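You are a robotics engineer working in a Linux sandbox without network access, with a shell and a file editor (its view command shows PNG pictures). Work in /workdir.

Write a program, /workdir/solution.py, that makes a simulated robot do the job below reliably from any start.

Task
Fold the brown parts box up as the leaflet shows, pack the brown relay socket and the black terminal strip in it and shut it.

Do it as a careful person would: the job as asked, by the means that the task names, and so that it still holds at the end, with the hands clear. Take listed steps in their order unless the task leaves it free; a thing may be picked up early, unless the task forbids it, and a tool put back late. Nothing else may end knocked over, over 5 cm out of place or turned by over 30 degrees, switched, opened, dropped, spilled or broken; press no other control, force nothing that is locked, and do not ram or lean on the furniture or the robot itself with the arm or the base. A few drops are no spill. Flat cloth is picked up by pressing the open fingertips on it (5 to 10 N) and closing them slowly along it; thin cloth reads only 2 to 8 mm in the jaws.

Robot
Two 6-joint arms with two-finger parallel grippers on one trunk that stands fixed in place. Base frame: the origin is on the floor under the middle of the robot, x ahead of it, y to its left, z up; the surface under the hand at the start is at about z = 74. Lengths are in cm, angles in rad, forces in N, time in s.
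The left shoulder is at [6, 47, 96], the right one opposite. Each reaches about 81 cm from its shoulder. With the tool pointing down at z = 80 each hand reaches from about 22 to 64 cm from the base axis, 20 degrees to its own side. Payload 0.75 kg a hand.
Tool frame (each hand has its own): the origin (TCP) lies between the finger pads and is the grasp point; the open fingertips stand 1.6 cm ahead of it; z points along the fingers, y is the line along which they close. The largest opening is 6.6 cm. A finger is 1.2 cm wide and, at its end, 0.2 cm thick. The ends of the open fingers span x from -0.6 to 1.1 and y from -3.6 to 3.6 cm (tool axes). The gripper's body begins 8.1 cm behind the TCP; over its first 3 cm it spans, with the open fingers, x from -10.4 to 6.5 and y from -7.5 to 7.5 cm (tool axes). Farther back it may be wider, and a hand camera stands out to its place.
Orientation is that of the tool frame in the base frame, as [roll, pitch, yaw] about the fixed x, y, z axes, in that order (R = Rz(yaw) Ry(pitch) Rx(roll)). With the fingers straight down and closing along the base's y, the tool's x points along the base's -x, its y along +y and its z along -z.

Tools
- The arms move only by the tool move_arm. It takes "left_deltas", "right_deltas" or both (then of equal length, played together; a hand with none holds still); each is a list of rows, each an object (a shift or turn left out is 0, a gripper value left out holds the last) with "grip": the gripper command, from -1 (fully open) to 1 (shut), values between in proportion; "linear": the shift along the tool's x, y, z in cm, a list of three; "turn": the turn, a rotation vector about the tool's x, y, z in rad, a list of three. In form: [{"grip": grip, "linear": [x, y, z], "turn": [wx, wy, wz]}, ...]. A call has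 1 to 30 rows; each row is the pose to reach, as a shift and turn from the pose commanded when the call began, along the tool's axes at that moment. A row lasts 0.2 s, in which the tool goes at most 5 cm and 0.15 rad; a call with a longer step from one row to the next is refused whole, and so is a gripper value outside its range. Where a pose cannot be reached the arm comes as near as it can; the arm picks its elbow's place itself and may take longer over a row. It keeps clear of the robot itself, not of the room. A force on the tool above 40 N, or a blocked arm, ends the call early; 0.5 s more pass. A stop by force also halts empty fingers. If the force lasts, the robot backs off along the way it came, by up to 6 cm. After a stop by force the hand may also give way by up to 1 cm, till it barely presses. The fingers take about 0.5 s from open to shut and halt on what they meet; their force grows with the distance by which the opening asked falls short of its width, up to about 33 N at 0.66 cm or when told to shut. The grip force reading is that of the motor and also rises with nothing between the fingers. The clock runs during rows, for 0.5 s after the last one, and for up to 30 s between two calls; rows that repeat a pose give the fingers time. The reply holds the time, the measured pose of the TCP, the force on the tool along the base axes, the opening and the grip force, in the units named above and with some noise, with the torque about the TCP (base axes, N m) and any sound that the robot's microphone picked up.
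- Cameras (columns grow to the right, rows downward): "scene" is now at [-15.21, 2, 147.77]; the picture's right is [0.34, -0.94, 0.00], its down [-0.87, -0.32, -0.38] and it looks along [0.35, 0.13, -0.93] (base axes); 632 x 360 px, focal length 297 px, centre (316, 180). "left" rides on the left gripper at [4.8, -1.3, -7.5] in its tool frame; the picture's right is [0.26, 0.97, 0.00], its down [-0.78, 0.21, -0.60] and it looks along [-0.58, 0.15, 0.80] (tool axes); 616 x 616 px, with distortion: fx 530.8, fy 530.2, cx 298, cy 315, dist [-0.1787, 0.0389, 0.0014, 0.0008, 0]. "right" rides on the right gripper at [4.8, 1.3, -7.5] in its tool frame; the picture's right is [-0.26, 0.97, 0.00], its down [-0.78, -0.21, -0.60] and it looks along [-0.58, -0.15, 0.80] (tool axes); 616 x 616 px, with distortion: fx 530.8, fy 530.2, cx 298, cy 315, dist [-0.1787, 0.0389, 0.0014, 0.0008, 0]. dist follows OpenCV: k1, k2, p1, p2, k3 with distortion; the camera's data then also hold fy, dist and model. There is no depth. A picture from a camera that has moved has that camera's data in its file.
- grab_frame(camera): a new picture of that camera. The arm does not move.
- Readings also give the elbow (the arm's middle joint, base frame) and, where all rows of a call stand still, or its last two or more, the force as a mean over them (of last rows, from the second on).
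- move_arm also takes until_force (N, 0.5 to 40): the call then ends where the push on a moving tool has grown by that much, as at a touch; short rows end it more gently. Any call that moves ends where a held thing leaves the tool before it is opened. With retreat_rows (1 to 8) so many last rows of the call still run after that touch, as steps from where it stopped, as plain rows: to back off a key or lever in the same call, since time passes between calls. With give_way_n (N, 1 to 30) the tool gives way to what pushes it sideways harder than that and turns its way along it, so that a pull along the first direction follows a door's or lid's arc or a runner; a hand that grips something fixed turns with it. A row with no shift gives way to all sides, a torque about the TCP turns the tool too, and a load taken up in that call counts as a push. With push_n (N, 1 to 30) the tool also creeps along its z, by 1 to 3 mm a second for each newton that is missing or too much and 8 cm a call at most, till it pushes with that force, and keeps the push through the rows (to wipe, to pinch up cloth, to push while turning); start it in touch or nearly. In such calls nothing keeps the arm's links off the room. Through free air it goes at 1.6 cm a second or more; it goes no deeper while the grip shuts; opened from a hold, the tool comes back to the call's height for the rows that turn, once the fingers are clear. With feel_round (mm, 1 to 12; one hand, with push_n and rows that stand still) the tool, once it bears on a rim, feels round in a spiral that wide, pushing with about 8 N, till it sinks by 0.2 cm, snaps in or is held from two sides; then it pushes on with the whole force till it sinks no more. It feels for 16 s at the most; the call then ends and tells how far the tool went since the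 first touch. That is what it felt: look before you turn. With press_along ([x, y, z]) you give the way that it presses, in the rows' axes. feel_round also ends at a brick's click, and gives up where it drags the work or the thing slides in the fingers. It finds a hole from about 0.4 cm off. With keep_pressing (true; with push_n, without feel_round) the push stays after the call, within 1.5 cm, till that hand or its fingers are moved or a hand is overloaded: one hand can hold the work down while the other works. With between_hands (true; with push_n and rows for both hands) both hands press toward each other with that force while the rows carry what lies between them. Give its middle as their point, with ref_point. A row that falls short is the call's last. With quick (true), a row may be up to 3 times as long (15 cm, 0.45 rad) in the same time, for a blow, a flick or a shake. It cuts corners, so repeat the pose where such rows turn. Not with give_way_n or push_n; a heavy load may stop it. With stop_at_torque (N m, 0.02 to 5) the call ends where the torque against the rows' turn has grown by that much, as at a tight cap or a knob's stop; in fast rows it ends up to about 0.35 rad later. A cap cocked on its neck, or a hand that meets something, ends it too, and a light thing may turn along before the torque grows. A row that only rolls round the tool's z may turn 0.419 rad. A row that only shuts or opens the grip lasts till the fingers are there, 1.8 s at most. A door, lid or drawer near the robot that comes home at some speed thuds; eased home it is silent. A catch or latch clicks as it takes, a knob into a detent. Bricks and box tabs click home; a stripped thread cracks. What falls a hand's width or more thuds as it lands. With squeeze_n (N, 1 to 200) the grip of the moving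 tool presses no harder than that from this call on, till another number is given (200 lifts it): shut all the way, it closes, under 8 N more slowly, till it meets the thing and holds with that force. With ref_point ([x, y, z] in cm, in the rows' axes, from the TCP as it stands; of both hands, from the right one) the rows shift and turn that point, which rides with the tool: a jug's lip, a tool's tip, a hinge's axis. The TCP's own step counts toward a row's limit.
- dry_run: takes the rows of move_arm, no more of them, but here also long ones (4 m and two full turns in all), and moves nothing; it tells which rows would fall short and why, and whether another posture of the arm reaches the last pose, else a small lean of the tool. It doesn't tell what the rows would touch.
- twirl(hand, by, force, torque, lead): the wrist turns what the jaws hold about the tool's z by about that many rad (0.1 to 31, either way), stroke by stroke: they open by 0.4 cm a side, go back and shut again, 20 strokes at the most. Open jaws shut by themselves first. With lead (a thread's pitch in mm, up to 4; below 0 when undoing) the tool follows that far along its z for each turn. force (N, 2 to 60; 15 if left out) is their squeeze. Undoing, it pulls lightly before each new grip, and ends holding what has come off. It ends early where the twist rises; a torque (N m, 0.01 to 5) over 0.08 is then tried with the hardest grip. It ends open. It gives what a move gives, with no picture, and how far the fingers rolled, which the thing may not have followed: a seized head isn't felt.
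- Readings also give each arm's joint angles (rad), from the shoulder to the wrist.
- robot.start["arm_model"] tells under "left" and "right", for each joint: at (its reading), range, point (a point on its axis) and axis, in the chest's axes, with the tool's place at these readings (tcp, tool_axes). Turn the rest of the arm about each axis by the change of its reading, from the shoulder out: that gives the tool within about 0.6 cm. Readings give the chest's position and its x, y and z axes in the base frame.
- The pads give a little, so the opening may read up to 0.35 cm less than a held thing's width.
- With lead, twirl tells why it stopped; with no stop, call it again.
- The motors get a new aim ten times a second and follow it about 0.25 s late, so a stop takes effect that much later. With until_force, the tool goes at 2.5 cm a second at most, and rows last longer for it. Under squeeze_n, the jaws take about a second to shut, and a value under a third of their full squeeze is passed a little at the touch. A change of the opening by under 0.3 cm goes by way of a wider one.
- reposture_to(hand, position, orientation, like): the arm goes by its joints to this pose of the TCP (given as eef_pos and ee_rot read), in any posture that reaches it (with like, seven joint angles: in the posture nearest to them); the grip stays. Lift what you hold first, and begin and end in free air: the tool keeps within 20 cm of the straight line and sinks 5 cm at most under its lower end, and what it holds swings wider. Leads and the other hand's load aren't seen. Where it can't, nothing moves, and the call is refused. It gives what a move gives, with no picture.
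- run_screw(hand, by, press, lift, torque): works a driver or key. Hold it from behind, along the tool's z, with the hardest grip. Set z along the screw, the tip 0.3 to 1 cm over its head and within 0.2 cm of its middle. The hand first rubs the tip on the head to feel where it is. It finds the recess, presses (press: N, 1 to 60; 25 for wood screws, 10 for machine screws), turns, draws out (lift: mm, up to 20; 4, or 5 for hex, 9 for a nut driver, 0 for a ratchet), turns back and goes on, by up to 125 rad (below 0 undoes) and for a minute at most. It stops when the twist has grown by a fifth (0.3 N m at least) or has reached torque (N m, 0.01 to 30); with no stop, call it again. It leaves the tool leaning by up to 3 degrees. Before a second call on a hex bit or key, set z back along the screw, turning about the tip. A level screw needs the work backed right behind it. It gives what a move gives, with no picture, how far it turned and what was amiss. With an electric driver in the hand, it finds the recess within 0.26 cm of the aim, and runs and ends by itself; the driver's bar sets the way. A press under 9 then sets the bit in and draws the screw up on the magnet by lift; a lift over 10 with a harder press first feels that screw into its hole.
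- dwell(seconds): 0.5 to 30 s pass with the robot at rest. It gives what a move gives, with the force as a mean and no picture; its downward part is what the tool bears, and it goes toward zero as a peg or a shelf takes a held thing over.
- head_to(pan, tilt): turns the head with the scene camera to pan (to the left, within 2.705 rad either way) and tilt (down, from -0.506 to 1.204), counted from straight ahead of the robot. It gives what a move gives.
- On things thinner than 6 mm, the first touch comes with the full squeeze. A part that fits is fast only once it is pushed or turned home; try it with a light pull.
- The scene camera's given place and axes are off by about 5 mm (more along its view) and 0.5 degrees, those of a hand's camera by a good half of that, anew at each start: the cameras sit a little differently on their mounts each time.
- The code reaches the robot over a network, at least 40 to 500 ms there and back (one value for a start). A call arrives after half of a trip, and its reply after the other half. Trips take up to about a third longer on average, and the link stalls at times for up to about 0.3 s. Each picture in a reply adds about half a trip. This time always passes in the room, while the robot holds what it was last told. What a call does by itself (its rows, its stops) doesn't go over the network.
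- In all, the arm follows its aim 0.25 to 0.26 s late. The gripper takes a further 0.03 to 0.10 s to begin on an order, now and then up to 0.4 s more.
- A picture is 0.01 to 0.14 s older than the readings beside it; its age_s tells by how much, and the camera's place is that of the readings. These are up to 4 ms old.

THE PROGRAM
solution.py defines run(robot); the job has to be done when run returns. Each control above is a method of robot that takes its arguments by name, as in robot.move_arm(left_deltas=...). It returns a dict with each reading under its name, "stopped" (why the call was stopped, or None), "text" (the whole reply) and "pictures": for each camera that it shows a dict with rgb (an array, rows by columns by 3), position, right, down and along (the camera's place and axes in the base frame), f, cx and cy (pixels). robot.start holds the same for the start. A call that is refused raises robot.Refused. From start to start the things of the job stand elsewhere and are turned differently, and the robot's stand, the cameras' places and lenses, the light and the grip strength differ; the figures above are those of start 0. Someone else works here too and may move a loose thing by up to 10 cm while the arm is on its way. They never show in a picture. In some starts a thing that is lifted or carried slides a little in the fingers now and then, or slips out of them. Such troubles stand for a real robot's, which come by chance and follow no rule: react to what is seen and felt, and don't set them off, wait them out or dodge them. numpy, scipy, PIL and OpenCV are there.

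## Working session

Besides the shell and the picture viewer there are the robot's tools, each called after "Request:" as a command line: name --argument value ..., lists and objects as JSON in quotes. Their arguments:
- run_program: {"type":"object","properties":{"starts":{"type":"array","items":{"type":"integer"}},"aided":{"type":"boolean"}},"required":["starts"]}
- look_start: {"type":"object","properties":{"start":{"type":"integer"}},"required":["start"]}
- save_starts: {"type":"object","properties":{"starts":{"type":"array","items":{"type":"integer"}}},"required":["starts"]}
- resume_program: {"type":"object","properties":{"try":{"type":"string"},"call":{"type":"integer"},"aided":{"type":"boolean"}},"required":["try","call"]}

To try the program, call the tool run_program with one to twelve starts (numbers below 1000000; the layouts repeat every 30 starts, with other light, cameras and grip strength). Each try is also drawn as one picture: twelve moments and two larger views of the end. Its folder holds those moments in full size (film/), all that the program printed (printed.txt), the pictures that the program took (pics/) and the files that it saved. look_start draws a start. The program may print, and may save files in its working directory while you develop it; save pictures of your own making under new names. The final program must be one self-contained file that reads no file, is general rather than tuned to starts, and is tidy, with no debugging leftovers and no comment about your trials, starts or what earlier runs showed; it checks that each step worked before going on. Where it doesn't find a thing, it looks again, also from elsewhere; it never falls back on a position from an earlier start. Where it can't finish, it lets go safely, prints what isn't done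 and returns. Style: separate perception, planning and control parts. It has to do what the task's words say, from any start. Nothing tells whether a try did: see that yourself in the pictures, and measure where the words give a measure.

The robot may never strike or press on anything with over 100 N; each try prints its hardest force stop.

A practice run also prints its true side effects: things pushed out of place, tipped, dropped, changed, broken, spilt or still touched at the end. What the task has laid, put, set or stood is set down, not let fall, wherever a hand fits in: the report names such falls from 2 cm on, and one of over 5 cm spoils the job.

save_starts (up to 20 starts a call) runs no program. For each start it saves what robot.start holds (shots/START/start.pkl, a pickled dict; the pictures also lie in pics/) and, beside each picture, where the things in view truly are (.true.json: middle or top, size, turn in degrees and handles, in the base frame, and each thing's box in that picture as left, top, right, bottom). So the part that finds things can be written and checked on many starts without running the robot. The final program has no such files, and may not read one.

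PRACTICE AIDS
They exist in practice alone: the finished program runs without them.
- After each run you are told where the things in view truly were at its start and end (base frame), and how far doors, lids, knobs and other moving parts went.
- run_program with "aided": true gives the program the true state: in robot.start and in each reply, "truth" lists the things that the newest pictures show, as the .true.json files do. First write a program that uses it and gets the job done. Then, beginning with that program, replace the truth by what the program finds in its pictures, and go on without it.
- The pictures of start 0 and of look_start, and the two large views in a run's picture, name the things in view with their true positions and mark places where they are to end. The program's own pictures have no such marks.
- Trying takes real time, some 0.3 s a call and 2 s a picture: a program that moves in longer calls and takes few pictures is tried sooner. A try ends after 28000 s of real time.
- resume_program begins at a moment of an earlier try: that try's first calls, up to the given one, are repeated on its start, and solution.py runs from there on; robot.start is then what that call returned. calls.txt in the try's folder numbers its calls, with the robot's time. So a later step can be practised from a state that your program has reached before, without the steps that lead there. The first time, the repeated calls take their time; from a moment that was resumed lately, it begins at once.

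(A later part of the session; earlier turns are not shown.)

Request:
run_program --starts '[36,41,45,32,34,37,39,40,47,48,50,52]' --aided true

```text
start 36: the program ran to its end; ended at 890 s after 391 calls; force stops 0; side effects: none; picture: runs/063_start36/film.png
truly, at the start (base frame, cm): brown parts box middle [43.2, -24.5, 74.1], turned -165.0 degrees; brown relay socket middle [39.6, 6.3, 75.9], turned 136.0 degrees; brown parts box inside top [43.3, -24.6, 74.3], turned -165.0 degrees; black terminal strip middle [47.7, 12.9, 75.9], turned -149.0 degrees; order board middle [43.8, 9.9, 74.5], turned 131.0 degrees; brown parts box inner wall middle [38.9, -8.5, 74.1], turned to -0.0 degrees (shut 90.0, open 0.0); brown parts box wall top middle [39.7, -11.4, 74.1], turned to -0.0 degrees (shut 90.0, open 0.0); brown parts box right side middle [31.7, -27.6, 74.1], turned to -0.0 degrees (shut 90.0, open 0.0); brown parts box front wall middle [40.5, -14.4, 74.1], turned to -0.0 degrees (shut 90.0, open 0.0); brown parts box right front ear middle [29.1, -17.7, 74.1], turned to -0.0 degrees (shut 90.0, open 0.0); brown parts box right back ear middle [34.4, -37.5, 74.1], turned to 0.0 degrees (shut 90.0, open 0.0); brown parts box left front ear middle [52.0, -11.4, 74.1], turned to -0.0 degrees (shut 90.0, open 0.0); brown parts box back wall middle [46.0, -34.5, 74.1], turned to -0.0 degrees (shut 90.0, open 0.0); brown parts box left side middle [54.7, -21.3, 74.1], turned to -0.0 degrees (shut 90.0, open 0.0); brown parts box left back ear middle [57.4, -31.2, 74.1], turned to 0.0 degrees (shut 90.0, open 0.0); brown parts box right lid wing middle [38.2, -47.2, 74.1], turned to 0.0 degrees (shut 90.0, open 0.0)
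truly, at the end (base frame, cm): black terminal strip middle [38.7, -9.5, 75.2], turned 93.0 degrees; folded blue t-shirt middle [45.1, 69.9, 76.9], turned -179.0 degrees; folded blue t-shirt middle [45.6, 69.3, 74.9], turned 179.0 degrees; brown parts box lid middle [35.4, -11.5, 79.4], turned to 94.5 degrees (shut 90.0, open 0.0); brown parts box right side middle [26.2, -11.3, 76.9], turned to 89.8 degrees (shut 90.0, open 0.0)
truly, parts that move: brown parts box inner wall turns from 90 (shut) to 0 (open) degrees: -0 at the start, -0 to 110.4 on the way, 85 at the end; brown parts box wall top turns from 90 (shut) to 0 (open) degrees: -0 at the start, -0.1 to 97 on the way, 94.3 at the end; brown parts box right side turns from 90 (shut) to 0 (open) degrees: -0 at the start, -0 to 159 on the way, 89.8 at the end; brown parts box front wall turns from 90 (shut) to 0 (open) degrees: -0 at the start, -1 to 90.5 on the way, 89.5 at the end; brown parts box right front ear turns from 90 (shut) to 0 (open) degrees: -0 at the start, -66.5 to 147.3 on the way, 89.6 at the end; brown parts box right back ear turns from 90 (shut) to 0 (open) degrees: 0 at the start, -63 to 154.8 on the way, 89.5 at the end; brown parts box left front ear turns from 90 (shut) to 0 (open) degrees: -0 at the start, -71.5 to 153.5 on the way, 89.6 at the end; brown parts box back wall turns from 90 (shut) to 0 (open) degrees: -0 at the start, -1.1 to 90.5 on the way, 87.8 at the end
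raising a side: it has sprung flat again
shutting the lid: INJECTED
DONE

start 41: the program ran to its end; ended at 756 s after 375 calls; force stops 0; side effects: none; picture: runs/063_start41/film.png
truly, at the start (base frame, cm): brown parts box middle [36.5, -2.8, 74.1], turned 162.0 degrees; brown relay socket middle [51.0, 26.8, 75.9], turned -92.0 degrees; brown parts box inside top [36.5, -3.0, 74.3], turned 162.0 degrees; black terminal strip middle [40.6, 28.4, 75.9], turned -17.0 degrees; brown parts box back wall middle [33.2, -12.7, 74.1], turned to -0.0 degrees (shut 90.0, open 0.0); brown parts box right back ear middle [22.0, -8.8, 74.1], turned to 0.0 degrees (shut 90.0, open 0.0); brown parts box right side middle [25.2, 0.9, 74.1], turned to -0.0 degrees (shut 90.0, open 0.0); brown parts box left back ear middle [44.6, -16.3, 74.1], turned to 0.0 degrees (shut 90.0, open 0.0); brown parts box left side middle [47.8, -6.6, 74.1], turned to -0.0 degrees (shut 90.0, open 0.0); brown parts box lid middle [30.1, -22.1, 74.1], turned to 0.0 degrees (shut 90.0, open 0.0); brown parts box front wall middle [39.8, 7.1, 74.1], turned to -0.0 degrees (shut 90.0, open 0.0); brown parts box right lid wing middle [19.8, -19.0, 74.1], turned to 0.0 degrees (shut 90.0, open 0.0); brown parts box left lid wing middle [40.3, -25.8, 74.1], turned to 0.0 degrees (shut 90.0, open 0.0); brown parts box wall top middle [40.8, 10.0, 74.1], turned to -0.0 degrees (shut 90.0, open 0.0); brown parts box right front ear middle [28.5, 10.7, 74.1], turned to -0.0 degrees (shut 90.0, open 0.0); order board middle [45.5, 27.5, 74.5], turned -97.0 degrees
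truly, at the end (base frame, cm): brown relay socket middle [39.3, -8.7, 75.2], turned -180.0 degrees; order board middle [45.5, 27.5, 74.5], turned -97.0 degrees; brown parts box back wall middle [36.3, -16.7, 76.9], turned to 87.9 degrees (shut 90.0, open 0.0); brown parts box lid middle [36.1, -9.6, 79.3], turned to 94.8 degrees (shut 90.0, open 0.0); brown parts box right side middle [26.9, -9.2, 76.9], turned to 90.0 degrees (shut 90.0, open 0.0)
truly, parts that move: brown parts box back wall turns from 90 (shut) to 0 (open) degrees: -0 at the start, -1.4 to 90.5 on the way, 87.9 at the end; brown parts box right back ear turns from 90 (shut) to 0 (open) degrees: 0 at the start, -63.2 to 150.8 on the way, 89.5 at the end; brown parts box right side turns from 90 (shut) to 0 (open) degrees: -0 at the start, -0 to 159.1 on the way, 90 at the end; brown parts box left back ear turns from 90 (shut) to 0 (open) degrees: 0 at the start, -67.2 to 154.3 on the way, 89.5 at the end; brown parts box left side turns from 90 (shut) to 0 (open) degrees: -0 at the start, -0 to 159.1 on the way, 89.8 at the end; brown parts box lid turns from 90 (shut) to 0 (open) degrees: 0 at the start, -0.3 to 94.8 on the way, 94.8 at the end; brown parts box front wall turns from 90 (shut) to 0 (open) degrees: -0 at the start, -1.7 to 90.5 on the way, 89.5 at the end; brown parts box right lid wing turns from 90 (shut) to 0 (open) degrees: 0 at the start, 0 to 152.7 on the way, 90.7 at the end
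DONE

start 45: the program ran to its end; ended at 741 s after 370 calls; force stops 0; side effects: none; picture: runs/063_start45/film.png
truly, at the start (base frame, cm): brown parts box middle [34.1, -15.2, 74.1], turned 163.0 degrees; brown relay socket middle [32.3, 22.8, 75.9], turned -154.0 degrees; brown parts box inside top [34.0, -15.4, 74.3], turned 163.0 degrees; black terminal strip middle [28.8, 32.7, 75.9], turned -79.0 degrees; brown parts box front wall middle [37.1, -5.2, 74.1], turned to -0.0 degrees (shut 90.0, open 0.0); brown parts box wall top middle [38.0, -2.3, 74.1], turned to -0.0 degrees (shut 90.0, open 0.0); brown parts box right side middle [22.7, -11.8, 74.1], turned to -0.0 degrees (shut 90.0, open 0.0); brown parts box right front ear middle [25.7, -2.0, 74.1], turned to -0.0 degrees (shut 90.0, open 0.0); brown parts box inner wall middle [38.9, 0.6, 74.1], turned to -0.0 degrees (shut 90.0, open 0.0); brown parts box back wall middle [31.0, -25.2, 74.1], turned to -0.0 degrees (shut 90.0, open 0.0); brown parts box left side middle [45.5, -18.7, 74.1], turned to -0.0 degrees (shut 90.0, open 0.0); brown parts box left front ear middle [48.4, -8.9, 74.1], turned to -0.0 degrees (shut 90.0, open 0.0); order board middle [30.3, 28.0, 74.5], turned -159.0 degrees; box leaflet middle [61.2, -15.5, 87.3], turned -89.0 degrees; brown parts box left back ear middle [42.5, -28.5, 74.1], turned to 0.0 degrees (shut 90.0, open 0.0); brown parts box lid middle [28.2, -34.7, 74.1], turned to 0.0 degrees (shut 90.0, open 0.0)
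truly, at the end (base frame, cm): brown parts box middle [34.8, -9.6, 74.1], turned -179.0 degrees; black terminal strip middle [38.1, -9.4, 75.2], turned -88.0 degrees; order board middle [30.3, 28.0, 74.5], turned -159.0 degrees; brown parts box right back ear middle [28.7, -17.0, 76.9], turned to 89.5 degrees (shut 90.0, open 0.0); brown parts box left back ear middle [41.1, -16.8, 76.9], turned to 89.5 degrees (shut 90.0, open 0.0); brown parts box lid middle [34.8, -10.3, 79.3], turned to 94.8 degrees (shut 90.0, open 0.0); brown parts box right lid wing middle [26.1, -10.2, 77.2], turned to 91.6 degrees (shut 90.0, open 0.0); brown parts box right side middle [25.6, -9.7, 76.9], turned to 90.0 degrees (shut 90.0, open 0.0); folded blue t-shirt middle [40.2, 79.9, 76.9], turned -179.0 degrees
truly, parts that move: brown parts box front wall turns from 90 (shut) to 0 (open) degrees: -0 at the start, -1.9 to 90.5 on the way, 89.5 at the end; brown parts box wall top turns from 90 (shut) to 0 (open) degrees: -0 at the start, -0.2 to 97.4 on the way, 93.6 at the end; brown parts box right side turns from 90 (shut) to 0 (open) degrees: -0 at the start, -0 to 158.8 on the way, 90 at the end; brown parts box right front ear turns from 90 (shut) to 0 (open) degrees: -0 at the start, -71.2 to 149.2 on the way, 89.6 at the end; brown parts box inner wall turns from 90 (shut) to 0 (open) degrees: -0 at the start, -0 to 109.4 on the way, 85.6 at the end; brown parts box back wall turns from 90 (shut) to 0 (open) degrees: -0 at the start, -0.3 to 90.5 on the way, 87.9 at the end; brown parts box left side turns from 90 (shut) to 0 (open) degrees: -0 at the start, -0 to 158.8 on the way, 89.7 at the end; brown parts box left front ear turns from 90 (shut) to 0 (open) degrees: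 -0 at the start, -71.6 to 156.2 on the way, 89.6 at the end
DONE

start 32: the program ran to its end; ended at 871 s after 357 calls; force stops 0; side effects: none; picture: runs/063_start32/film.png
truly, at the start (base frame, cm): brown parts box middle [34.6, -11.5, 74.1], turned 168.0 degrees; brown relay socket middle [36.7, 15.9, 75.9], turned 139.0 degrees; brown parts box inside top [34.5, -11.7, 74.3], turned 168.0 degrees; black terminal strip middle [44.5, 22.9, 75.9], turned -146.0 degrees; order board middle [40.7, 19.7, 74.5], turned 134.0 degrees; brown parts box right side middle [22.9, -9.0, 74.1], turned to -0.0 degrees (shut 90.0, open 0.0); brown parts box inner wall middle [38.0, 4.7, 74.1], turned to -0.0 degrees (shut 90.0, open 0.0); brown parts box right front ear middle [25.1, 1.0, 74.1], turned to -0.0 degrees (shut 90.0, open 0.0); brown parts box wall top middle [37.4, 1.7, 74.1], turned to -0.0 degrees (shut 90.0, open 0.0); brown parts box front wall middle [36.7, -1.3, 74.1], turned to -0.0 degrees (shut 90.0, open 0.0); brown parts box right back ear middle [20.8, -19.1, 74.1], turned to 0.0 degrees (shut 90.0, open 0.0); brown parts box back wall middle [32.4, -21.7, 74.1], turned to -0.0 degrees (shut 90.0, open 0.0); brown parts box left side middle [46.2, -14.0, 74.1], turned to -0.0 degrees (shut 90.0, open 0.0); brown parts box left front ear middle [48.3, -4.0, 74.1], turned to -0.0 degrees (shut 90.0, open 0.0); brown parts box right lid wing middle [19.7, -29.5, 74.1], turned to 0.0 degrees (shut 90.0, open 0.0); brown parts box left back ear middle [44.1, -24.0, 74.1], turned to 0.0 degrees (shut 90.0, open 0.0)
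truly, at the end (base frame, cm): black terminal strip middle [38.5, -9.4, 75.2], turned 90.0 degrees; order board middle [40.7, 19.7, 74.5], turned 134.0 degrees; brown parts box lid middle [35.0, -10.1, 79.3], turned to 94.7 degrees (shut 90.0, open 0.0); brown parts box right side middle [25.9, -9.5, 76.9], turned to 89.8 degrees (shut 90.0, open 0.0); folded blue t-shirt middle [40.2, 79.9, 76.9], turned -179.0 degrees
truly, parts that move: brown parts box right side turns from 90 (shut) to 0 (open) degrees: -0 at the start, -0 to 157.8 on the way, 89.8 at the end; brown parts box inner wall turns from 90 (shut) to 0 (open) degrees: -0 at the start, -0 to 109.3 on the way, 85.2 at the end; brown parts box right front ear turns from 90 (shut) to 0 (open) degrees: -0 at the start, -68.1 to 148.6 on the way, 89.6 at the end; brown parts box wall top turns from 90 (shut) to 0 (open) degrees: -0 at the start, -0.2 to 97.4 on the way, 94 at the end; brown parts box front wall turns from 90 (shut) to 0 (open) degrees: -0 at the start, -0.5 to 90.5 on the way, 89.5 at the end; brown parts box right back ear turns from 90 (shut) to 0 (open) degrees: 0 at the start, -64.6 to 149.4 on the way, 89.5 at the end; brown parts box back wall turns from 90 (shut) to 0 (open) degrees: -0 at the start, -1.5 to 90.5 on the way, 87.9 at the end; brown parts box left side turns from 90 (shut) to 0 (open) degrees: -0 at the start, -0 to 158.9 on the way, 89.8 at the end
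DONE

start 34: the program ran to its end; ended at 766 s after 354 calls; force stops 0; side effects: none; picture: runs/063_start34/film.png
truly, at the start (base frame, cm): brown parts box middle [31.4, -14.9, 74.1], turned 161.0 degrees; brown relay socket middle [31.9, 19.6, 75.9], turned 52.0 degrees; brown parts box inside top [31.4, -15.1, 74.3], turned 161.0 degrees; black terminal strip middle [39.3, 12.2, 75.9], turned 127.0 degrees; order board middle [35.9, 15.8, 74.5], turned 47.0 degrees; brown parts box inner wall middle [36.9, 0.7, 74.1], turned to -0.0 degrees (shut 90.0, open 0.0); brown parts box wall top middle [35.9, -2.1, 74.1], turned to -0.0 degrees (shut 90.0, open 0.0); brown parts box front wall middle [34.8, -5.0, 74.1], turned to -0.0 degrees (shut 90.0, open 0.0); brown parts box right front ear middle [23.5, -1.3, 74.1], turned to -0.0 degrees (shut 90.0, open 0.0); brown parts box left side middle [42.7, -18.8, 74.1], turned to -0.0 degrees (shut 90.0, open 0.0); brown parts box left back ear middle [39.3, -28.5, 74.1], turned to 0.0 degrees (shut 90.0, open 0.0); brown parts box back wall middle [28.0, -24.7, 74.1], turned to -0.0 degrees (shut 90.0, open 0.0); brown parts box left front ear middle [46.0, -9.1, 74.1], turned to -0.0 degrees (shut 90.0, open 0.0); box leaflet middle [61.9, -18.3, 87.3], turned -91.0 degrees; brown parts box left lid wing middle [34.8, -38.0, 74.1], turned to 0.0 degrees (shut 90.0, open 0.0); brown parts box lid middle [24.7, -34.1, 74.1], turned to -0.0 degrees (shut 90.0, open 0.0)
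truly, at the end (base frame, cm): brown relay socket middle [39.0, -8.6, 75.2], turned 2.0 degrees; folded blue t-shirt middle [40.1, 74.9, 76.9], turned -179.0 degrees; order board middle [36.0, 15.9, 74.5], turned 47.0 degrees; folded blue t-shirt middle [40.6, 74.3, 74.9], turned 179.0 degrees; brown parts box lid middle [35.7, -9.8, 79.3], turned to 94.8 degrees (shut 90.0, open 0.0); brown parts box right side middle [26.6, -9.0, 76.9], turned to 90.2 degrees (shut 90.0, open 0.0)
truly, parts that move: brown parts box inner wall turns from 90 (shut) to 0 (open) degrees: -0 at the start, -0 to 109.7 on the way, 84.9 at the end; brown parts box wall top turns from 90 (shut) to 0 (open) degrees: -0 at the start, -0.1 to 97.2 on the way, 94.4 at the end; brown parts box front wall turns from 90 (shut) to 0 (open) degrees: -0 at the start, -1.2 to 90.5 on the way, 89.5 at the end; brown parts box right front ear turns from 90 (shut) to 0 (open) degrees: -0 at the start, -69.1 to 152 on the way, 89.6 at the end; brown parts box left side turns from 90 (shut) to 0 (open) degrees: -0 at the start, -0 to 158.4 on the way, 89.8 at the end; brown parts box left back ear turns from 90 (shut) to 0 (open) degrees: 0 at the start, -65 to 154.4 on the way, 89.5 at the end; brown parts box back wall turns from 90 (shut) to 0 (open) degrees: -0 at the start, -2 to 90.5 on the way, 87.8 at the end; brown parts box left front ear turns from 90 (shut) to 0 (open) degrees: -0 at the start, -70.2 to 156.5 on the way, 89.6 at the end
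DONE

start 37: the program ran to its end; ended at 803 s after 409 calls; force stops 0; side effects: none; picture: runs/063_start37/film.png
truly, at the start (base frame, cm): brown parts box middle [41.4, -9.8, 74.1], turned 169.0 degrees; brown relay socket middle [49.5, 32.7, 75.9], turned -3.0 degrees; brown parts box inside top [41.3, -10.0, 74.3], turned 169.0 degrees; black terminal strip middle [47.8, 22.3, 75.9], turned 72.0 degrees; brown parts box right side middle [29.7, -7.6, 74.1], turned to -0.0 degrees (shut 90.0, open 0.0); brown parts box right back ear middle [27.8, -17.7, 74.1], turned to 0.0 degrees (shut 90.0, open 0.0); brown parts box back wall middle [39.4, -20.1, 74.1], turned to -0.0 degrees (shut 90.0, open 0.0); brown parts box right front ear middle [31.6, 2.4, 74.1], turned to -0.0 degrees (shut 90.0, open 0.0); brown parts box front wall middle [43.3, 0.4, 74.1], turned to -0.0 degrees (shut 90.0, open 0.0); brown parts box wall top middle [43.9, 3.4, 74.1], turned to -0.0 degrees (shut 90.0, open 0.0); brown parts box inner wall middle [44.5, 6.4, 74.1], turned to -0.0 degrees (shut 90.0, open 0.0); brown parts box left side middle [53.1, -12.1, 74.1], turned to -0.0 degrees (shut 90.0, open 0.0); brown parts box right lid wing middle [26.9, -28.1, 74.1], turned to 0.0 degrees (shut 90.0, open 0.0); brown parts box lid middle [37.6, -29.8, 74.1], turned to 0.0 degrees (shut 90.0, open 0.0); brown parts box left back ear middle [51.2, -22.1, 74.1], turned to 0.0 degrees (shut 90.0, open 0.0); brown parts box left front ear middle [55.0, -2.0, 74.1], turned to -0.0 degrees (shut 90.0, open 0.0)
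truly, at the end (base frame, cm): brown relay socket middle [39.3, -9.0, 75.2], turned -89.0 degrees; order board middle [48.8, 27.2, 74.5], turned -8.0 degrees; brown parts box lid middle [36.0, -10.3, 79.3], turned to 94.7 degrees (shut 90.0, open 0.0); brown parts box right side middle [26.8, -9.6, 76.9], turned to 89.9 degrees (shut 90.0, open 0.0)
truly, parts that move: brown parts box right side turns from 90 (shut) to 0 (open) degrees: -0 at the start, -0 to 157.9 on the way, 89.9 at the end; brown parts box right back ear turns from 90 (shut) to 0 (open) degrees: 0 at the start, -35.8 to 152.4 on the way, 89.5 at the end; brown parts box back wall turns from 90 (shut) to 0 (open) degrees: -0 at the start, -1.7 to 90.5 on the way, 87.9 at the end; brown parts box right front ear turns from 90 (shut) to 0 (open) degrees: -0 at the start, -68.5 to 148.4 on the way, 89.6 at the end; brown parts box front wall turns from 90 (shut) to 0 (open) degrees: -0 at the start, -0.4 to 90.5 on the way, 89.5 at the end; brown parts box wall top turns from 90 (shut) to 0 (open) degrees: -0 at the start, -0.2 to 97 on the way, 93.2 at the end; brown parts box inner wall turns from 90 (shut) to 0 (open) degrees: -0 at the start, -0 to 110 on the way, 86.1 at the end; brown parts box left side turns from 90 (shut) to 0 (open) degrees: -0 at the start, -0 to 159.7 on the way, 89.7 at the end
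shutting the lid: INJECTED
DONE

start 39: the program ran to its end; ended at 737 s after 368 calls; force stops 0; side effects: none; picture: runs/063_start39/film.png
truly, at the start (base frame, cm): brown parts box middle [39.1, -10.1, 74.1], turned -178.0 degrees; brown relay socket middle [35.8, 28.0, 75.9], turned 42.0 degrees; brown parts box inside top [39.1, -10.3, 74.3], turned -178.0 degrees; black terminal strip middle [41.9, 19.5, 75.9], turned 117.0 degrees; brown parts box right side middle [27.2, -10.5, 74.1], turned to -0.0 degrees (shut 90.0, open 0.0); brown parts box right back ear middle [27.6, -20.8, 74.1], turned to 0.0 degrees (shut 90.0, open 0.0); brown parts box back wall middle [39.5, -20.5, 74.1], turned to -0.0 degrees (shut 90.0, open 0.0); brown parts box right front ear middle [26.9, -0.3, 74.1], turned to -0.0 degrees (shut 90.0, open 0.0); brown parts box front wall middle [38.7, 0.3, 74.1], turned to -0.0 degrees (shut 90.0, open 0.0); order board middle [39.2, 23.6, 74.5], turned 37.0 degrees; brown parts box wall top middle [38.6, 3.4, 74.1], turned to -0.0 degrees (shut 90.0, open 0.0); brown parts box left side middle [51.0, -9.6, 74.1], turned to -0.0 degrees (shut 90.0, open 0.0); brown parts box right lid wing middle [29.1, -31.1, 74.1], turned to 0.0 degrees (shut 90.0, open 0.0); brown parts box lid middle [39.9, -30.4, 74.1], turned to 0.0 degrees (shut 90.0, open 0.0); brown parts box left back ear middle [51.4, -19.9, 74.1], turned to 0.0 degrees (shut 90.0, open 0.0); brown parts box inner wall middle [38.5, 6.5, 74.1], turned to -0.0 degrees (shut 90.0, open 0.0)
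truly, at the end (base frame, cm): brown relay socket middle [38.9, -8.6, 75.2], turned 0.0 degrees; order board middle [39.2, 23.6, 74.5], turned 37.0 degrees; brown parts box lid middle [35.6, -9.9, 79.3], turned to 94.7 degrees (shut 90.0, open 0.0); folded blue t-shirt middle [40.2, 79.9, 76.9], turned -179.0 degrees; brown parts box right side middle [26.5, -8.8, 76.9], turned to 90.2 degrees (shut 90.0, open 0.0)
truly, parts that move: brown parts box right side turns from 90 (shut) to 0 (open) degrees: -0 at the start, -0 to 158.1 on the way, 90.2 at the end; brown parts box right back ear turns from 90 (shut) to 0 (open) degrees: 0 at the start, -62.6 to 153.5 on the way, 89.5 at the end; brown parts box back wall turns from 90 (shut) to 0 (open) degrees: -0 at the start, -1.3 to 90.5 on the way, 87.9 at the end; brown parts box right front ear turns from 90 (shut) to 0 (open) degrees: -0 at the start, -69.3 to 149.6 on the way, 89.6 at the end; brown parts box front wall turns from 90 (shut) to 0 (open) degrees: -0 at the start, -2.5 to 90.5 on the way, 89.5 at the end; brown parts box wall top turns from 90 (shut) to 0 (open) degrees: -0 at the start, -0.1 to 98 on the way, 93.3 at the end; brown parts box left side turns from 90 (shut) to 0 (open) degrees: -0 at the start, -0 to 158.2 on the way, 89.7 at the end; brown parts box right lid wing turns from 90 (shut) to 0 (open) degrees: 0 at the start, 0 to 154.9 on the way, 92.2 at the end
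DONE

start 40: the program ran to its end; ended at 751 s after 381 calls; force stops 0; side effects: none; picture: runs/063_start40/film.png
truly, at the start (base frame, cm): brown parts box middle [34.9, 1.8, 74.1], turned 165.0 degrees; brown relay socket middle [41.7, 29.0, 75.9], turned 106.0 degrees; brown parts box inside top [34.9, 1.7, 74.3], turned 165.0 degrees; black terminal strip middle [52.0, 30.7, 75.9], turned -179.0 degrees; brown parts box right side middle [23.4, 4.8, 74.1], turned to -0.0 degrees (shut 90.0, open 0.0); brown parts box back wall middle [32.3, -8.3, 74.1], turned to -0.0 degrees (shut 90.0, open 0.0); brown parts box right back ear middle [20.8, -5.1, 74.1], turned to 0.0 degrees (shut 90.0, open 0.0); brown parts box front wall middle [37.5, 11.9, 74.1], turned to -0.0 degrees (shut 90.0, open 0.0); brown parts box right front ear middle [26.0, 14.8, 74.1], turned to -0.0 degrees (shut 90.0, open 0.0); brown parts box lid middle [29.8, -17.8, 74.1], turned to 0.0 degrees (shut 90.0, open 0.0); brown parts box right lid wing middle [19.3, -15.5, 74.1], turned to 0.0 degrees (shut 90.0, open 0.0); brown parts box left side middle [46.5, -1.1, 74.1], turned to -0.0 degrees (shut 90.0, open 0.0); brown parts box wall top middle [38.3, 14.9, 74.1], turned to -0.0 degrees (shut 90.0, open 0.0); brown parts box left back ear middle [43.9, -11.1, 74.1], turned to 0.0 degrees (shut 90.0, open 0.0); brown parts box inner wall middle [39.1, 17.9, 74.1], turned to -0.0 degrees (shut 90.0, open 0.0); brown parts box left front ear middle [49.0, 8.8, 74.1], turned to -0.0 degrees (shut 90.0, open 0.0)
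truly, at the end (base frame, cm): black terminal strip middle [40.0, -8.8, 75.2], turned 91.0 degrees; order board middle [47.1, 30.0, 74.5], turned 101.0 degrees; brown parts box lid middle [36.3, -10.1, 79.3], turned to 94.7 degrees (shut 90.0, open 0.0); brown parts box right side middle [27.1, -9.4, 76.9], turned to 89.9 degrees (shut 90.0, open 0.0)
truly, parts that move: brown parts box right side turns from 90 (shut) to 0 (open) degrees: -0 at the start, -0 to 157.5 on the way, 89.9 at the end; brown parts box back wall turns from 90 (shut) to 0 (open) degrees: -0 at the start, -1.7 to 90.5 on the way, 87.9 at the end; brown parts box right back ear turns from 90 (shut) to 0 (open) degrees: 0 at the start, -61.9 to 152.4 on the way, 89.5 at the end; brown parts box front wall turns from 90 (shut) to 0 (open) degrees: -0 at the start, -1.5 to 90.5 on the way, 89.5 at the end; brown parts box right front ear turns from 90 (shut) to 0 (open) degrees: -0 at the start, -67.1 to 149 on the way, 89.6 at the end; brown parts box lid turns from 90 (shut) to 0 (open) degrees: 0 at the start, -0.5 to 94.7 on the way, 94.7 at the end; brown parts box right lid wing turns from 90 (shut) to 0 (open) degrees: 0 at the start, -0.7 to 153.3 on the way, 91.3 at the end; brown parts box left side turns from 90 (shut) to 0 (open) degrees: -0 at the start, -0 to 158.1 on the way, 89.8 at the end
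DONE

start 47: the program ran to its end; ended at 902 s after 435 calls; force stops 0; side effects: none; picture: runs/063_start47/film.png
truly, at the start (base frame, cm): brown parts box middle [35.2, -3.7, 74.1], turned 157.0 degrees; brown relay socket middle [42.6, 35.9, 75.9], turned -13.0 degrees; brown parts box inside top [35.1, -3.8, 74.3], turned 157.0 degrees; black terminal strip middle [39.2, 26.1, 75.9], turned 62.0 degrees; brown parts box back wall middle [31.1, -13.3, 74.1], turned to -0.0 degrees (shut 90.0, open 0.0); brown parts box left side middle [46.2, -8.4, 74.1], turned to -0.0 degrees (shut 90.0, open 0.0); brown parts box front wall middle [39.3, 5.9, 74.1], turned to -0.0 degrees (shut 90.0, open 0.0); brown parts box right side middle [24.2, 1.0, 74.1], turned to -0.0 degrees (shut 90.0, open 0.0); brown parts box left back ear middle [42.1, -17.8, 74.1], turned to 0.0 degrees (shut 90.0, open 0.0); brown parts box wall top middle [40.5, 8.8, 74.1], turned to -0.0 degrees (shut 90.0, open 0.0); brown parts box left front ear middle [50.2, 1.1, 74.1], turned to -0.0 degrees (shut 90.0, open 0.0); brown parts box right front ear middle [28.3, 10.4, 74.1], turned to -0.0 degrees (shut 90.0, open 0.0); brown parts box inner wall middle [41.7, 11.5, 74.1], turned to -0.0 degrees (shut 90.0, open 0.0); brown parts box lid middle [27.2, -22.4, 74.1], turned to -0.0 degrees (shut 90.0, open 0.0); order board middle [41.0, 30.7, 74.5], turned -18.0 degrees; brown parts box left lid wing middle [37.0, -26.9, 74.1], turned to 0.0 degrees (shut 90.0, open 0.0)
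truly, at the end (base frame, cm): brown parts box middle [36.6, -8.4, 74.1], turned -174.0 degrees; brown relay socket middle [39.5, -7.9, 75.2], turned -80.0 degrees; brown parts box inside top [36.6, -8.6, 74.3], turned -174.0 degrees; black terminal strip middle [33.1, -8.6, 75.2], turned 7.0 degrees; brown parts box lid flap middle [38.1, -21.8, 93.8], turned to 52.4 degrees (shut 90.0, open 0.0); brown parts box right lid wing middle [29.2, -20.6, 85.8], turned to 92.2 degrees (shut 90.0, open 0.0); brown parts box lid middle [38.0, -21.6, 85.0], turned to 30.8 degrees (shut 90.0, open 0.0); order board middle [41.0, 30.7, 74.5], turned -18.0 degrees; brown parts box left lid wing middle [46.8, -18.6, 85.8], turned to 80.2 degrees (shut 90.0, open 0.0); brown parts box right back ear middle [31.2, -16.4, 76.9], turned to 89.5 degrees (shut 90.0, open 0.0); brown parts box back wall middle [37.6, -17.9, 76.1], turned to 45.4 degrees (shut 90.0, open 0.0); brown parts box left back ear middle [43.6, -15.0, 76.9], turned to 89.5 degrees (shut 90.0, open 0.0); brown parts box right side middle [27.5, -9.4, 76.9], turned to 90.0 degrees (shut 90.0, open 0.0)
truly, parts that move: brown parts box back wall turns from 90 (shut) to 0 (open) degrees: -0 at the start, -1.6 to 90.3 on the way, 45.4 at the end; brown parts box left side turns from 90 (shut) to 0 (open) degrees: -0 at the start, -0 to 157.6 on the way, 89.8 at the end; brown parts box front wall turns from 90 (shut) to 0 (open) degrees: -0 at the start, -2.3 to 90.7 on the way, 89.5 at the end; brown parts box right side turns from 90 (shut) to 0 (open) degrees: -0 at the start, -0 to 158.7 on the way, 90 at the end; brown parts box left back ear turns from 90 (shut) to 0 (open) degrees: 0 at the start, -61.8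 to 150.7 on the way, 89.5 at the end; brown parts box wall top turns from 90 (shut) to 0 (open) degrees: -0 at the start, -0.1 to 97.6 on the way, 94.6 at the end; brown parts box left front ear turns from 90 (shut) to 0 (open) degrees: -0 at the start, -67.6 to 155.5 on the way, 89.6 at the end; brown parts box right front ear turns from 90 (shut) to 0 (open) degrees: -0 at the start, -71 to 147.8 on the way, 89.6 at the end
shutting the lid: the wings do not go in
shutting the lid: the wings do not go in
shutting the lid: the wings do not go in
Not done from 14 shutting the lid

start 48: the program ran to its end; ended at 799 s after 389 calls; force stops 0; side effects: none; picture: runs/063_start48/film.png
truly, at the start (base frame, cm): brown parts box middle [29.1, -6.0, 74.1], turned -147.0 degrees; brown relay socket middle [35.1, 24.2, 75.9], turned 98.0 degrees; brown parts box inside top [29.2, -6.1, 74.3], turned -147.0 degrees; black terminal strip middle [45.5, 24.6, 75.9], turned 173.0 degrees; order board middle [40.6, 24.6, 74.5], turned 93.0 degrees; brown parts box left front ear middle [33.6, 9.1, 74.1], turned to -0.0 degrees (shut 90.0, open 0.0); brown parts box front wall middle [23.5, 2.8, 74.1], turned to -0.0 degrees (shut 90.0, open 0.0); brown parts box back wall middle [34.7, -14.7, 74.1], turned to -0.0 degrees (shut 90.0, open 0.0); brown parts box left side middle [39.1, 0.5, 74.1], turned to -0.0 degrees (shut 90.0, open 0.0); brown parts box right side middle [19.0, -12.4, 74.1], turned to -0.0 degrees (shut 90.0, open 0.0); brown parts box wall top middle [21.8, 5.4, 74.1], turned to -0.0 degrees (shut 90.0, open 0.0); brown parts box right back ear middle [24.6, -21.0, 74.1], turned to 0.0 degrees (shut 90.0, open 0.0);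 brown parts box left back ear middle [44.6, -8.2, 74.1], turned to 0.0 degrees (shut 90.0, open 0.0); brown parts box inner wall middle [20.2, 8.0, 74.1], turned to -0.0 degrees (shut 90.0, open 0.0); brown parts box lid middle [40.0, -23.1, 74.1], turned to 0.0 degrees (shut 90.0, open 0.0); brown parts box right lid wing middle [31.1, -29.2, 74.1], turned to 0.0 degrees (shut 90.0, open 0.0)
truly, at the end (base frame, cm): black terminal strip middle [39.5, -9.0, 75.2], turned 92.0 degrees; order board middle [40.6, 24.6, 74.5], turned 93.0 degrees; brown parts box lid middle [36.2, -10.1, 79.3], turned to 94.7 degrees (shut 90.0, open 0.0); brown parts box right side middle [27.0, -9.7, 76.9], turned to 90.0 degrees (shut 90.0, open 0.0)
truly, parts that move: brown parts box left front ear turns from 90 (shut) to 0 (open) degrees: -0 at the start, -70.9 to 155 on the way, 89.6 at the end; brown parts box front wall turns from 90 (shut) to 0 (open) degrees: -0 at the start, -0.7 to 90.5 on the way, 89.5 at the end; brown parts box back wall turns from 90 (shut) to 0 (open) degrees: -0 at the start, -1.7 to 90.5 on the way, 87.8 at the end; brown parts box left side turns from 90 (shut) to 0 (open) degrees: -0 at the start, -0 to 158.6 on the way, 89.8 at the end; brown parts box right side turns from 90 (shut) to 0 (open) degrees: -0 at the start, -0 to 158.6 on the way, 90 at the end; brown parts box wall top turns from 90 (shut) to 0 (open) degrees: -0 at the start, -0.2 to 97.8 on the way, 94.1 at the end; brown parts box right back ear turns from 90 (shut) to 0 (open) degrees: 0 at the start, -64.6 to 151.6 on the way, 89.5 at the end; brown parts box left back ear turns from 90 (shut) to 0 (open) degrees: 0 at the start, -65.5 to 152.1 on the way, 89.5 at the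 end
DONE

start 50: the program ran to its end; ended at 862 s after 374 calls; force stops 0; side effects: none; picture: runs/063_start50/film.png
truly, at the start (base frame, cm): brown parts box middle [41.1, -6.0, 74.1], turned 167.0 degrees; brown relay socket middle [47.8, 29.6, 75.9], turned 88.0 degrees; brown parts box inside top [41.1, -6.1, 74.3], turned 167.0 degrees; black terminal strip middle [58.1, 28.1, 75.9], turned 163.0 degrees; brown parts box right side middle [29.5, -3.3, 74.1], turned to -0.0 degrees (shut 90.0, open 0.0); brown parts box right front ear middle [31.9, 6.7, 74.1], turned to -0.0 degrees (shut 90.0, open 0.0); brown parts box front wall middle [43.5, 4.2, 74.1], turned to -0.0 degrees (shut 90.0, open 0.0); brown parts box right back ear middle [27.2, -13.3, 74.1], turned to 0.0 degrees (shut 90.0, open 0.0); brown parts box back wall middle [38.8, -16.1, 74.1], turned to -0.0 degrees (shut 90.0, open 0.0); brown parts box wall top middle [44.2, 7.2, 74.1], turned to -0.0 degrees (shut 90.0, open 0.0); brown parts box inner wall middle [44.9, 10.1, 74.1], turned to -0.0 degrees (shut 90.0, open 0.0); brown parts box left side middle [52.7, -8.7, 74.1], turned to -0.0 degrees (shut 90.0, open 0.0); brown parts box left front ear middle [55.0, 1.3, 74.1], turned to -0.0 degrees (shut 90.0, open 0.0); brown parts box left back ear middle [50.4, -18.7, 74.1], turned to 0.0 degrees (shut 90.0, open 0.0); brown parts box right lid wing middle [25.9, -23.7, 74.1], turned to 0.0 degrees (shut 90.0, open 0.0); brown parts box lid middle [36.5, -25.8, 74.1], turned to 0.0 degrees (shut 90.0, open 0.0)
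truly, at the end (base frame, cm): black terminal strip middle [38.7, -9.8, 75.2], turned 87.0 degrees; order board middle [53.2, 28.9, 74.5], turned 83.0 degrees; brown parts box lid middle [35.4, -10.3, 79.4], turned to 94.5 degrees (shut 90.0, open 0.0); brown parts box right side middle [26.2, -9.6, 76.9], turned to 90.3 degrees (shut 90.0, open 0.0)
truly, parts that move: brown parts box right side turns from 90 (shut) to 0 (open) degrees: -0 at the start, -0 to 158.5 on the way, 90.3 at the end; brown parts box right front ear turns from 90 (shut) to 0 (open) degrees: -0 at the start, -70.4 to 144.8 on the way, 89.6 at the end; brown parts box front wall turns from 90 (shut) to 0 (open) degrees: -0 at the start, -1.2 to 90.7 on the way, 89.5 at the end; brown parts box right back ear turns from 90 (shut) to 0 (open) degrees: 0 at the start, -36.4 to 151.3 on the way, 89.5 at the end; brown parts box back wall turns from 90 (shut) to 0 (open) degrees: -0 at the start, -1.4 to 90.5 on the way, 87.8 at the end; brown parts box wall top turns from 90 (shut) to 0 (open) degrees: -0 at the start, -0.2 to 97.1 on the way, 92.4 at the end; brown parts box inner wall turns from 90 (shut) to 0 (open) degrees: -0 at the start, -0 to 109.7 on the way, 86.8 at the end; brown parts box left side turns from 90 (shut) to 0 (open) degrees: -0 at the start, -0 to 158.6 on the way, 89.7 at the end
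DONE

start 52: the program ran to its end; ended at 936 s after 412 calls; force stops 0; side effects: none; picture: runs/063_start52/film.png
truly, at the start (base frame, cm): brown parts box middle [30.9, 0.2, 74.1], turned -175.0 degrees; brown relay socket middle [39.3, 27.1, 75.9], turned 92.0 degrees; brown parts box inside top [30.9, 0.0, 74.3], turned -175.0 degrees; black terminal strip middle [49.7, 26.2, 75.9], turned 167.0 degrees; brown parts box back wall middle [31.8, -10.2, 74.1], turned to -0.0 degrees (shut 90.0, open 0.0); brown parts box left side middle [42.8, 1.2, 74.1], turned to -0.0 degrees (shut 90.0, open 0.0); brown parts box left back ear middle [43.6, -9.0, 74.1], turned to 0.0 degrees (shut 90.0, open 0.0); order board middle [44.8, 26.8, 74.5], turned 87.0 degrees; brown parts box front wall middle [30.1, 10.6, 74.1], turned to -0.0 degrees (shut 90.0, open 0.0); brown parts box lid middle [32.6, -20.0, 74.1], turned to 0.0 degrees (shut 90.0, open 0.0); brown parts box left front ear middle [41.9, 11.4, 74.1], turned to -0.0 degrees (shut 90.0, open 0.0); brown parts box left lid wing middle [43.4, -19.5, 74.1], turned to 0.0 degrees (shut 90.0, open 0.0); brown parts box wall top middle [29.8, 13.7, 74.1], turned to -0.0 degrees (shut 90.0, open 0.0); brown parts box inner wall middle [29.6, 16.7, 74.1], turned to -0.0 degrees (shut 90.0, open 0.0); brown parts box right lid wing middle [21.8, -21.3, 74.1], turned to 0.0 degrees (shut 90.0, open 0.0); box leaflet middle [64.8, -9.8, 87.3], turned -98.0 degrees
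truly, at the end (base frame, cm): black terminal strip middle [38.9, -8.4, 75.2], turned 90.0 degrees; order board middle [44.8, 26.8, 74.5], turned 87.0 degrees; brown parts box lid middle [35.8, -9.5, 79.3], turned to 94.8 degrees (shut 90.0, open 0.0); brown parts box right side middle [26.6, -8.9, 76.9], turned to 89.9 degrees (shut 90.0, open 0.0)
truly, parts that move: brown parts box back wall turns from 90 (shut) to 0 (open) degrees: -0 at the start, -0.8 to 90.5 on the way, 87.9 at the end; brown parts box left side turns from 90 (shut) to 0 (open) degrees: -0 at the start, -0 to 158.7 on the way, 89.8 at the end; brown parts box left back ear turns from 90 (shut) to 0 (open) degrees: 0 at the start, -66.3 to 153.5 on the way, 89.5 at the end; brown parts box front wall turns from 90 (shut) to 0 (open) degrees: -0 at the start, -0 to 90.5 on the way, 89.5 at the end; brown parts box lid turns from 90 (shut) to 0 (open) degrees: 0 at the start, -0.3 to 94.9 on the way, 94.8 at the end; brown parts box left front ear turns from 90 (shut) to 0 (open) degrees: -0 at the start, -71.1 to 151.5 on the way, 89.6 at the end; brown parts box left lid wing turns from 90 (shut) to 0 (open) degrees: 0 at the start, 0 to 154.3 on the way, 91.7 at the end; brown parts box wall top turns from 90 (shut) to 0 (open) degrees: -0 at the start, -0.4 to 97.6 on the way, 94.8 at the end
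raising a side: it has sprung flat again
shutting the lid: INJECTED
DONE
```

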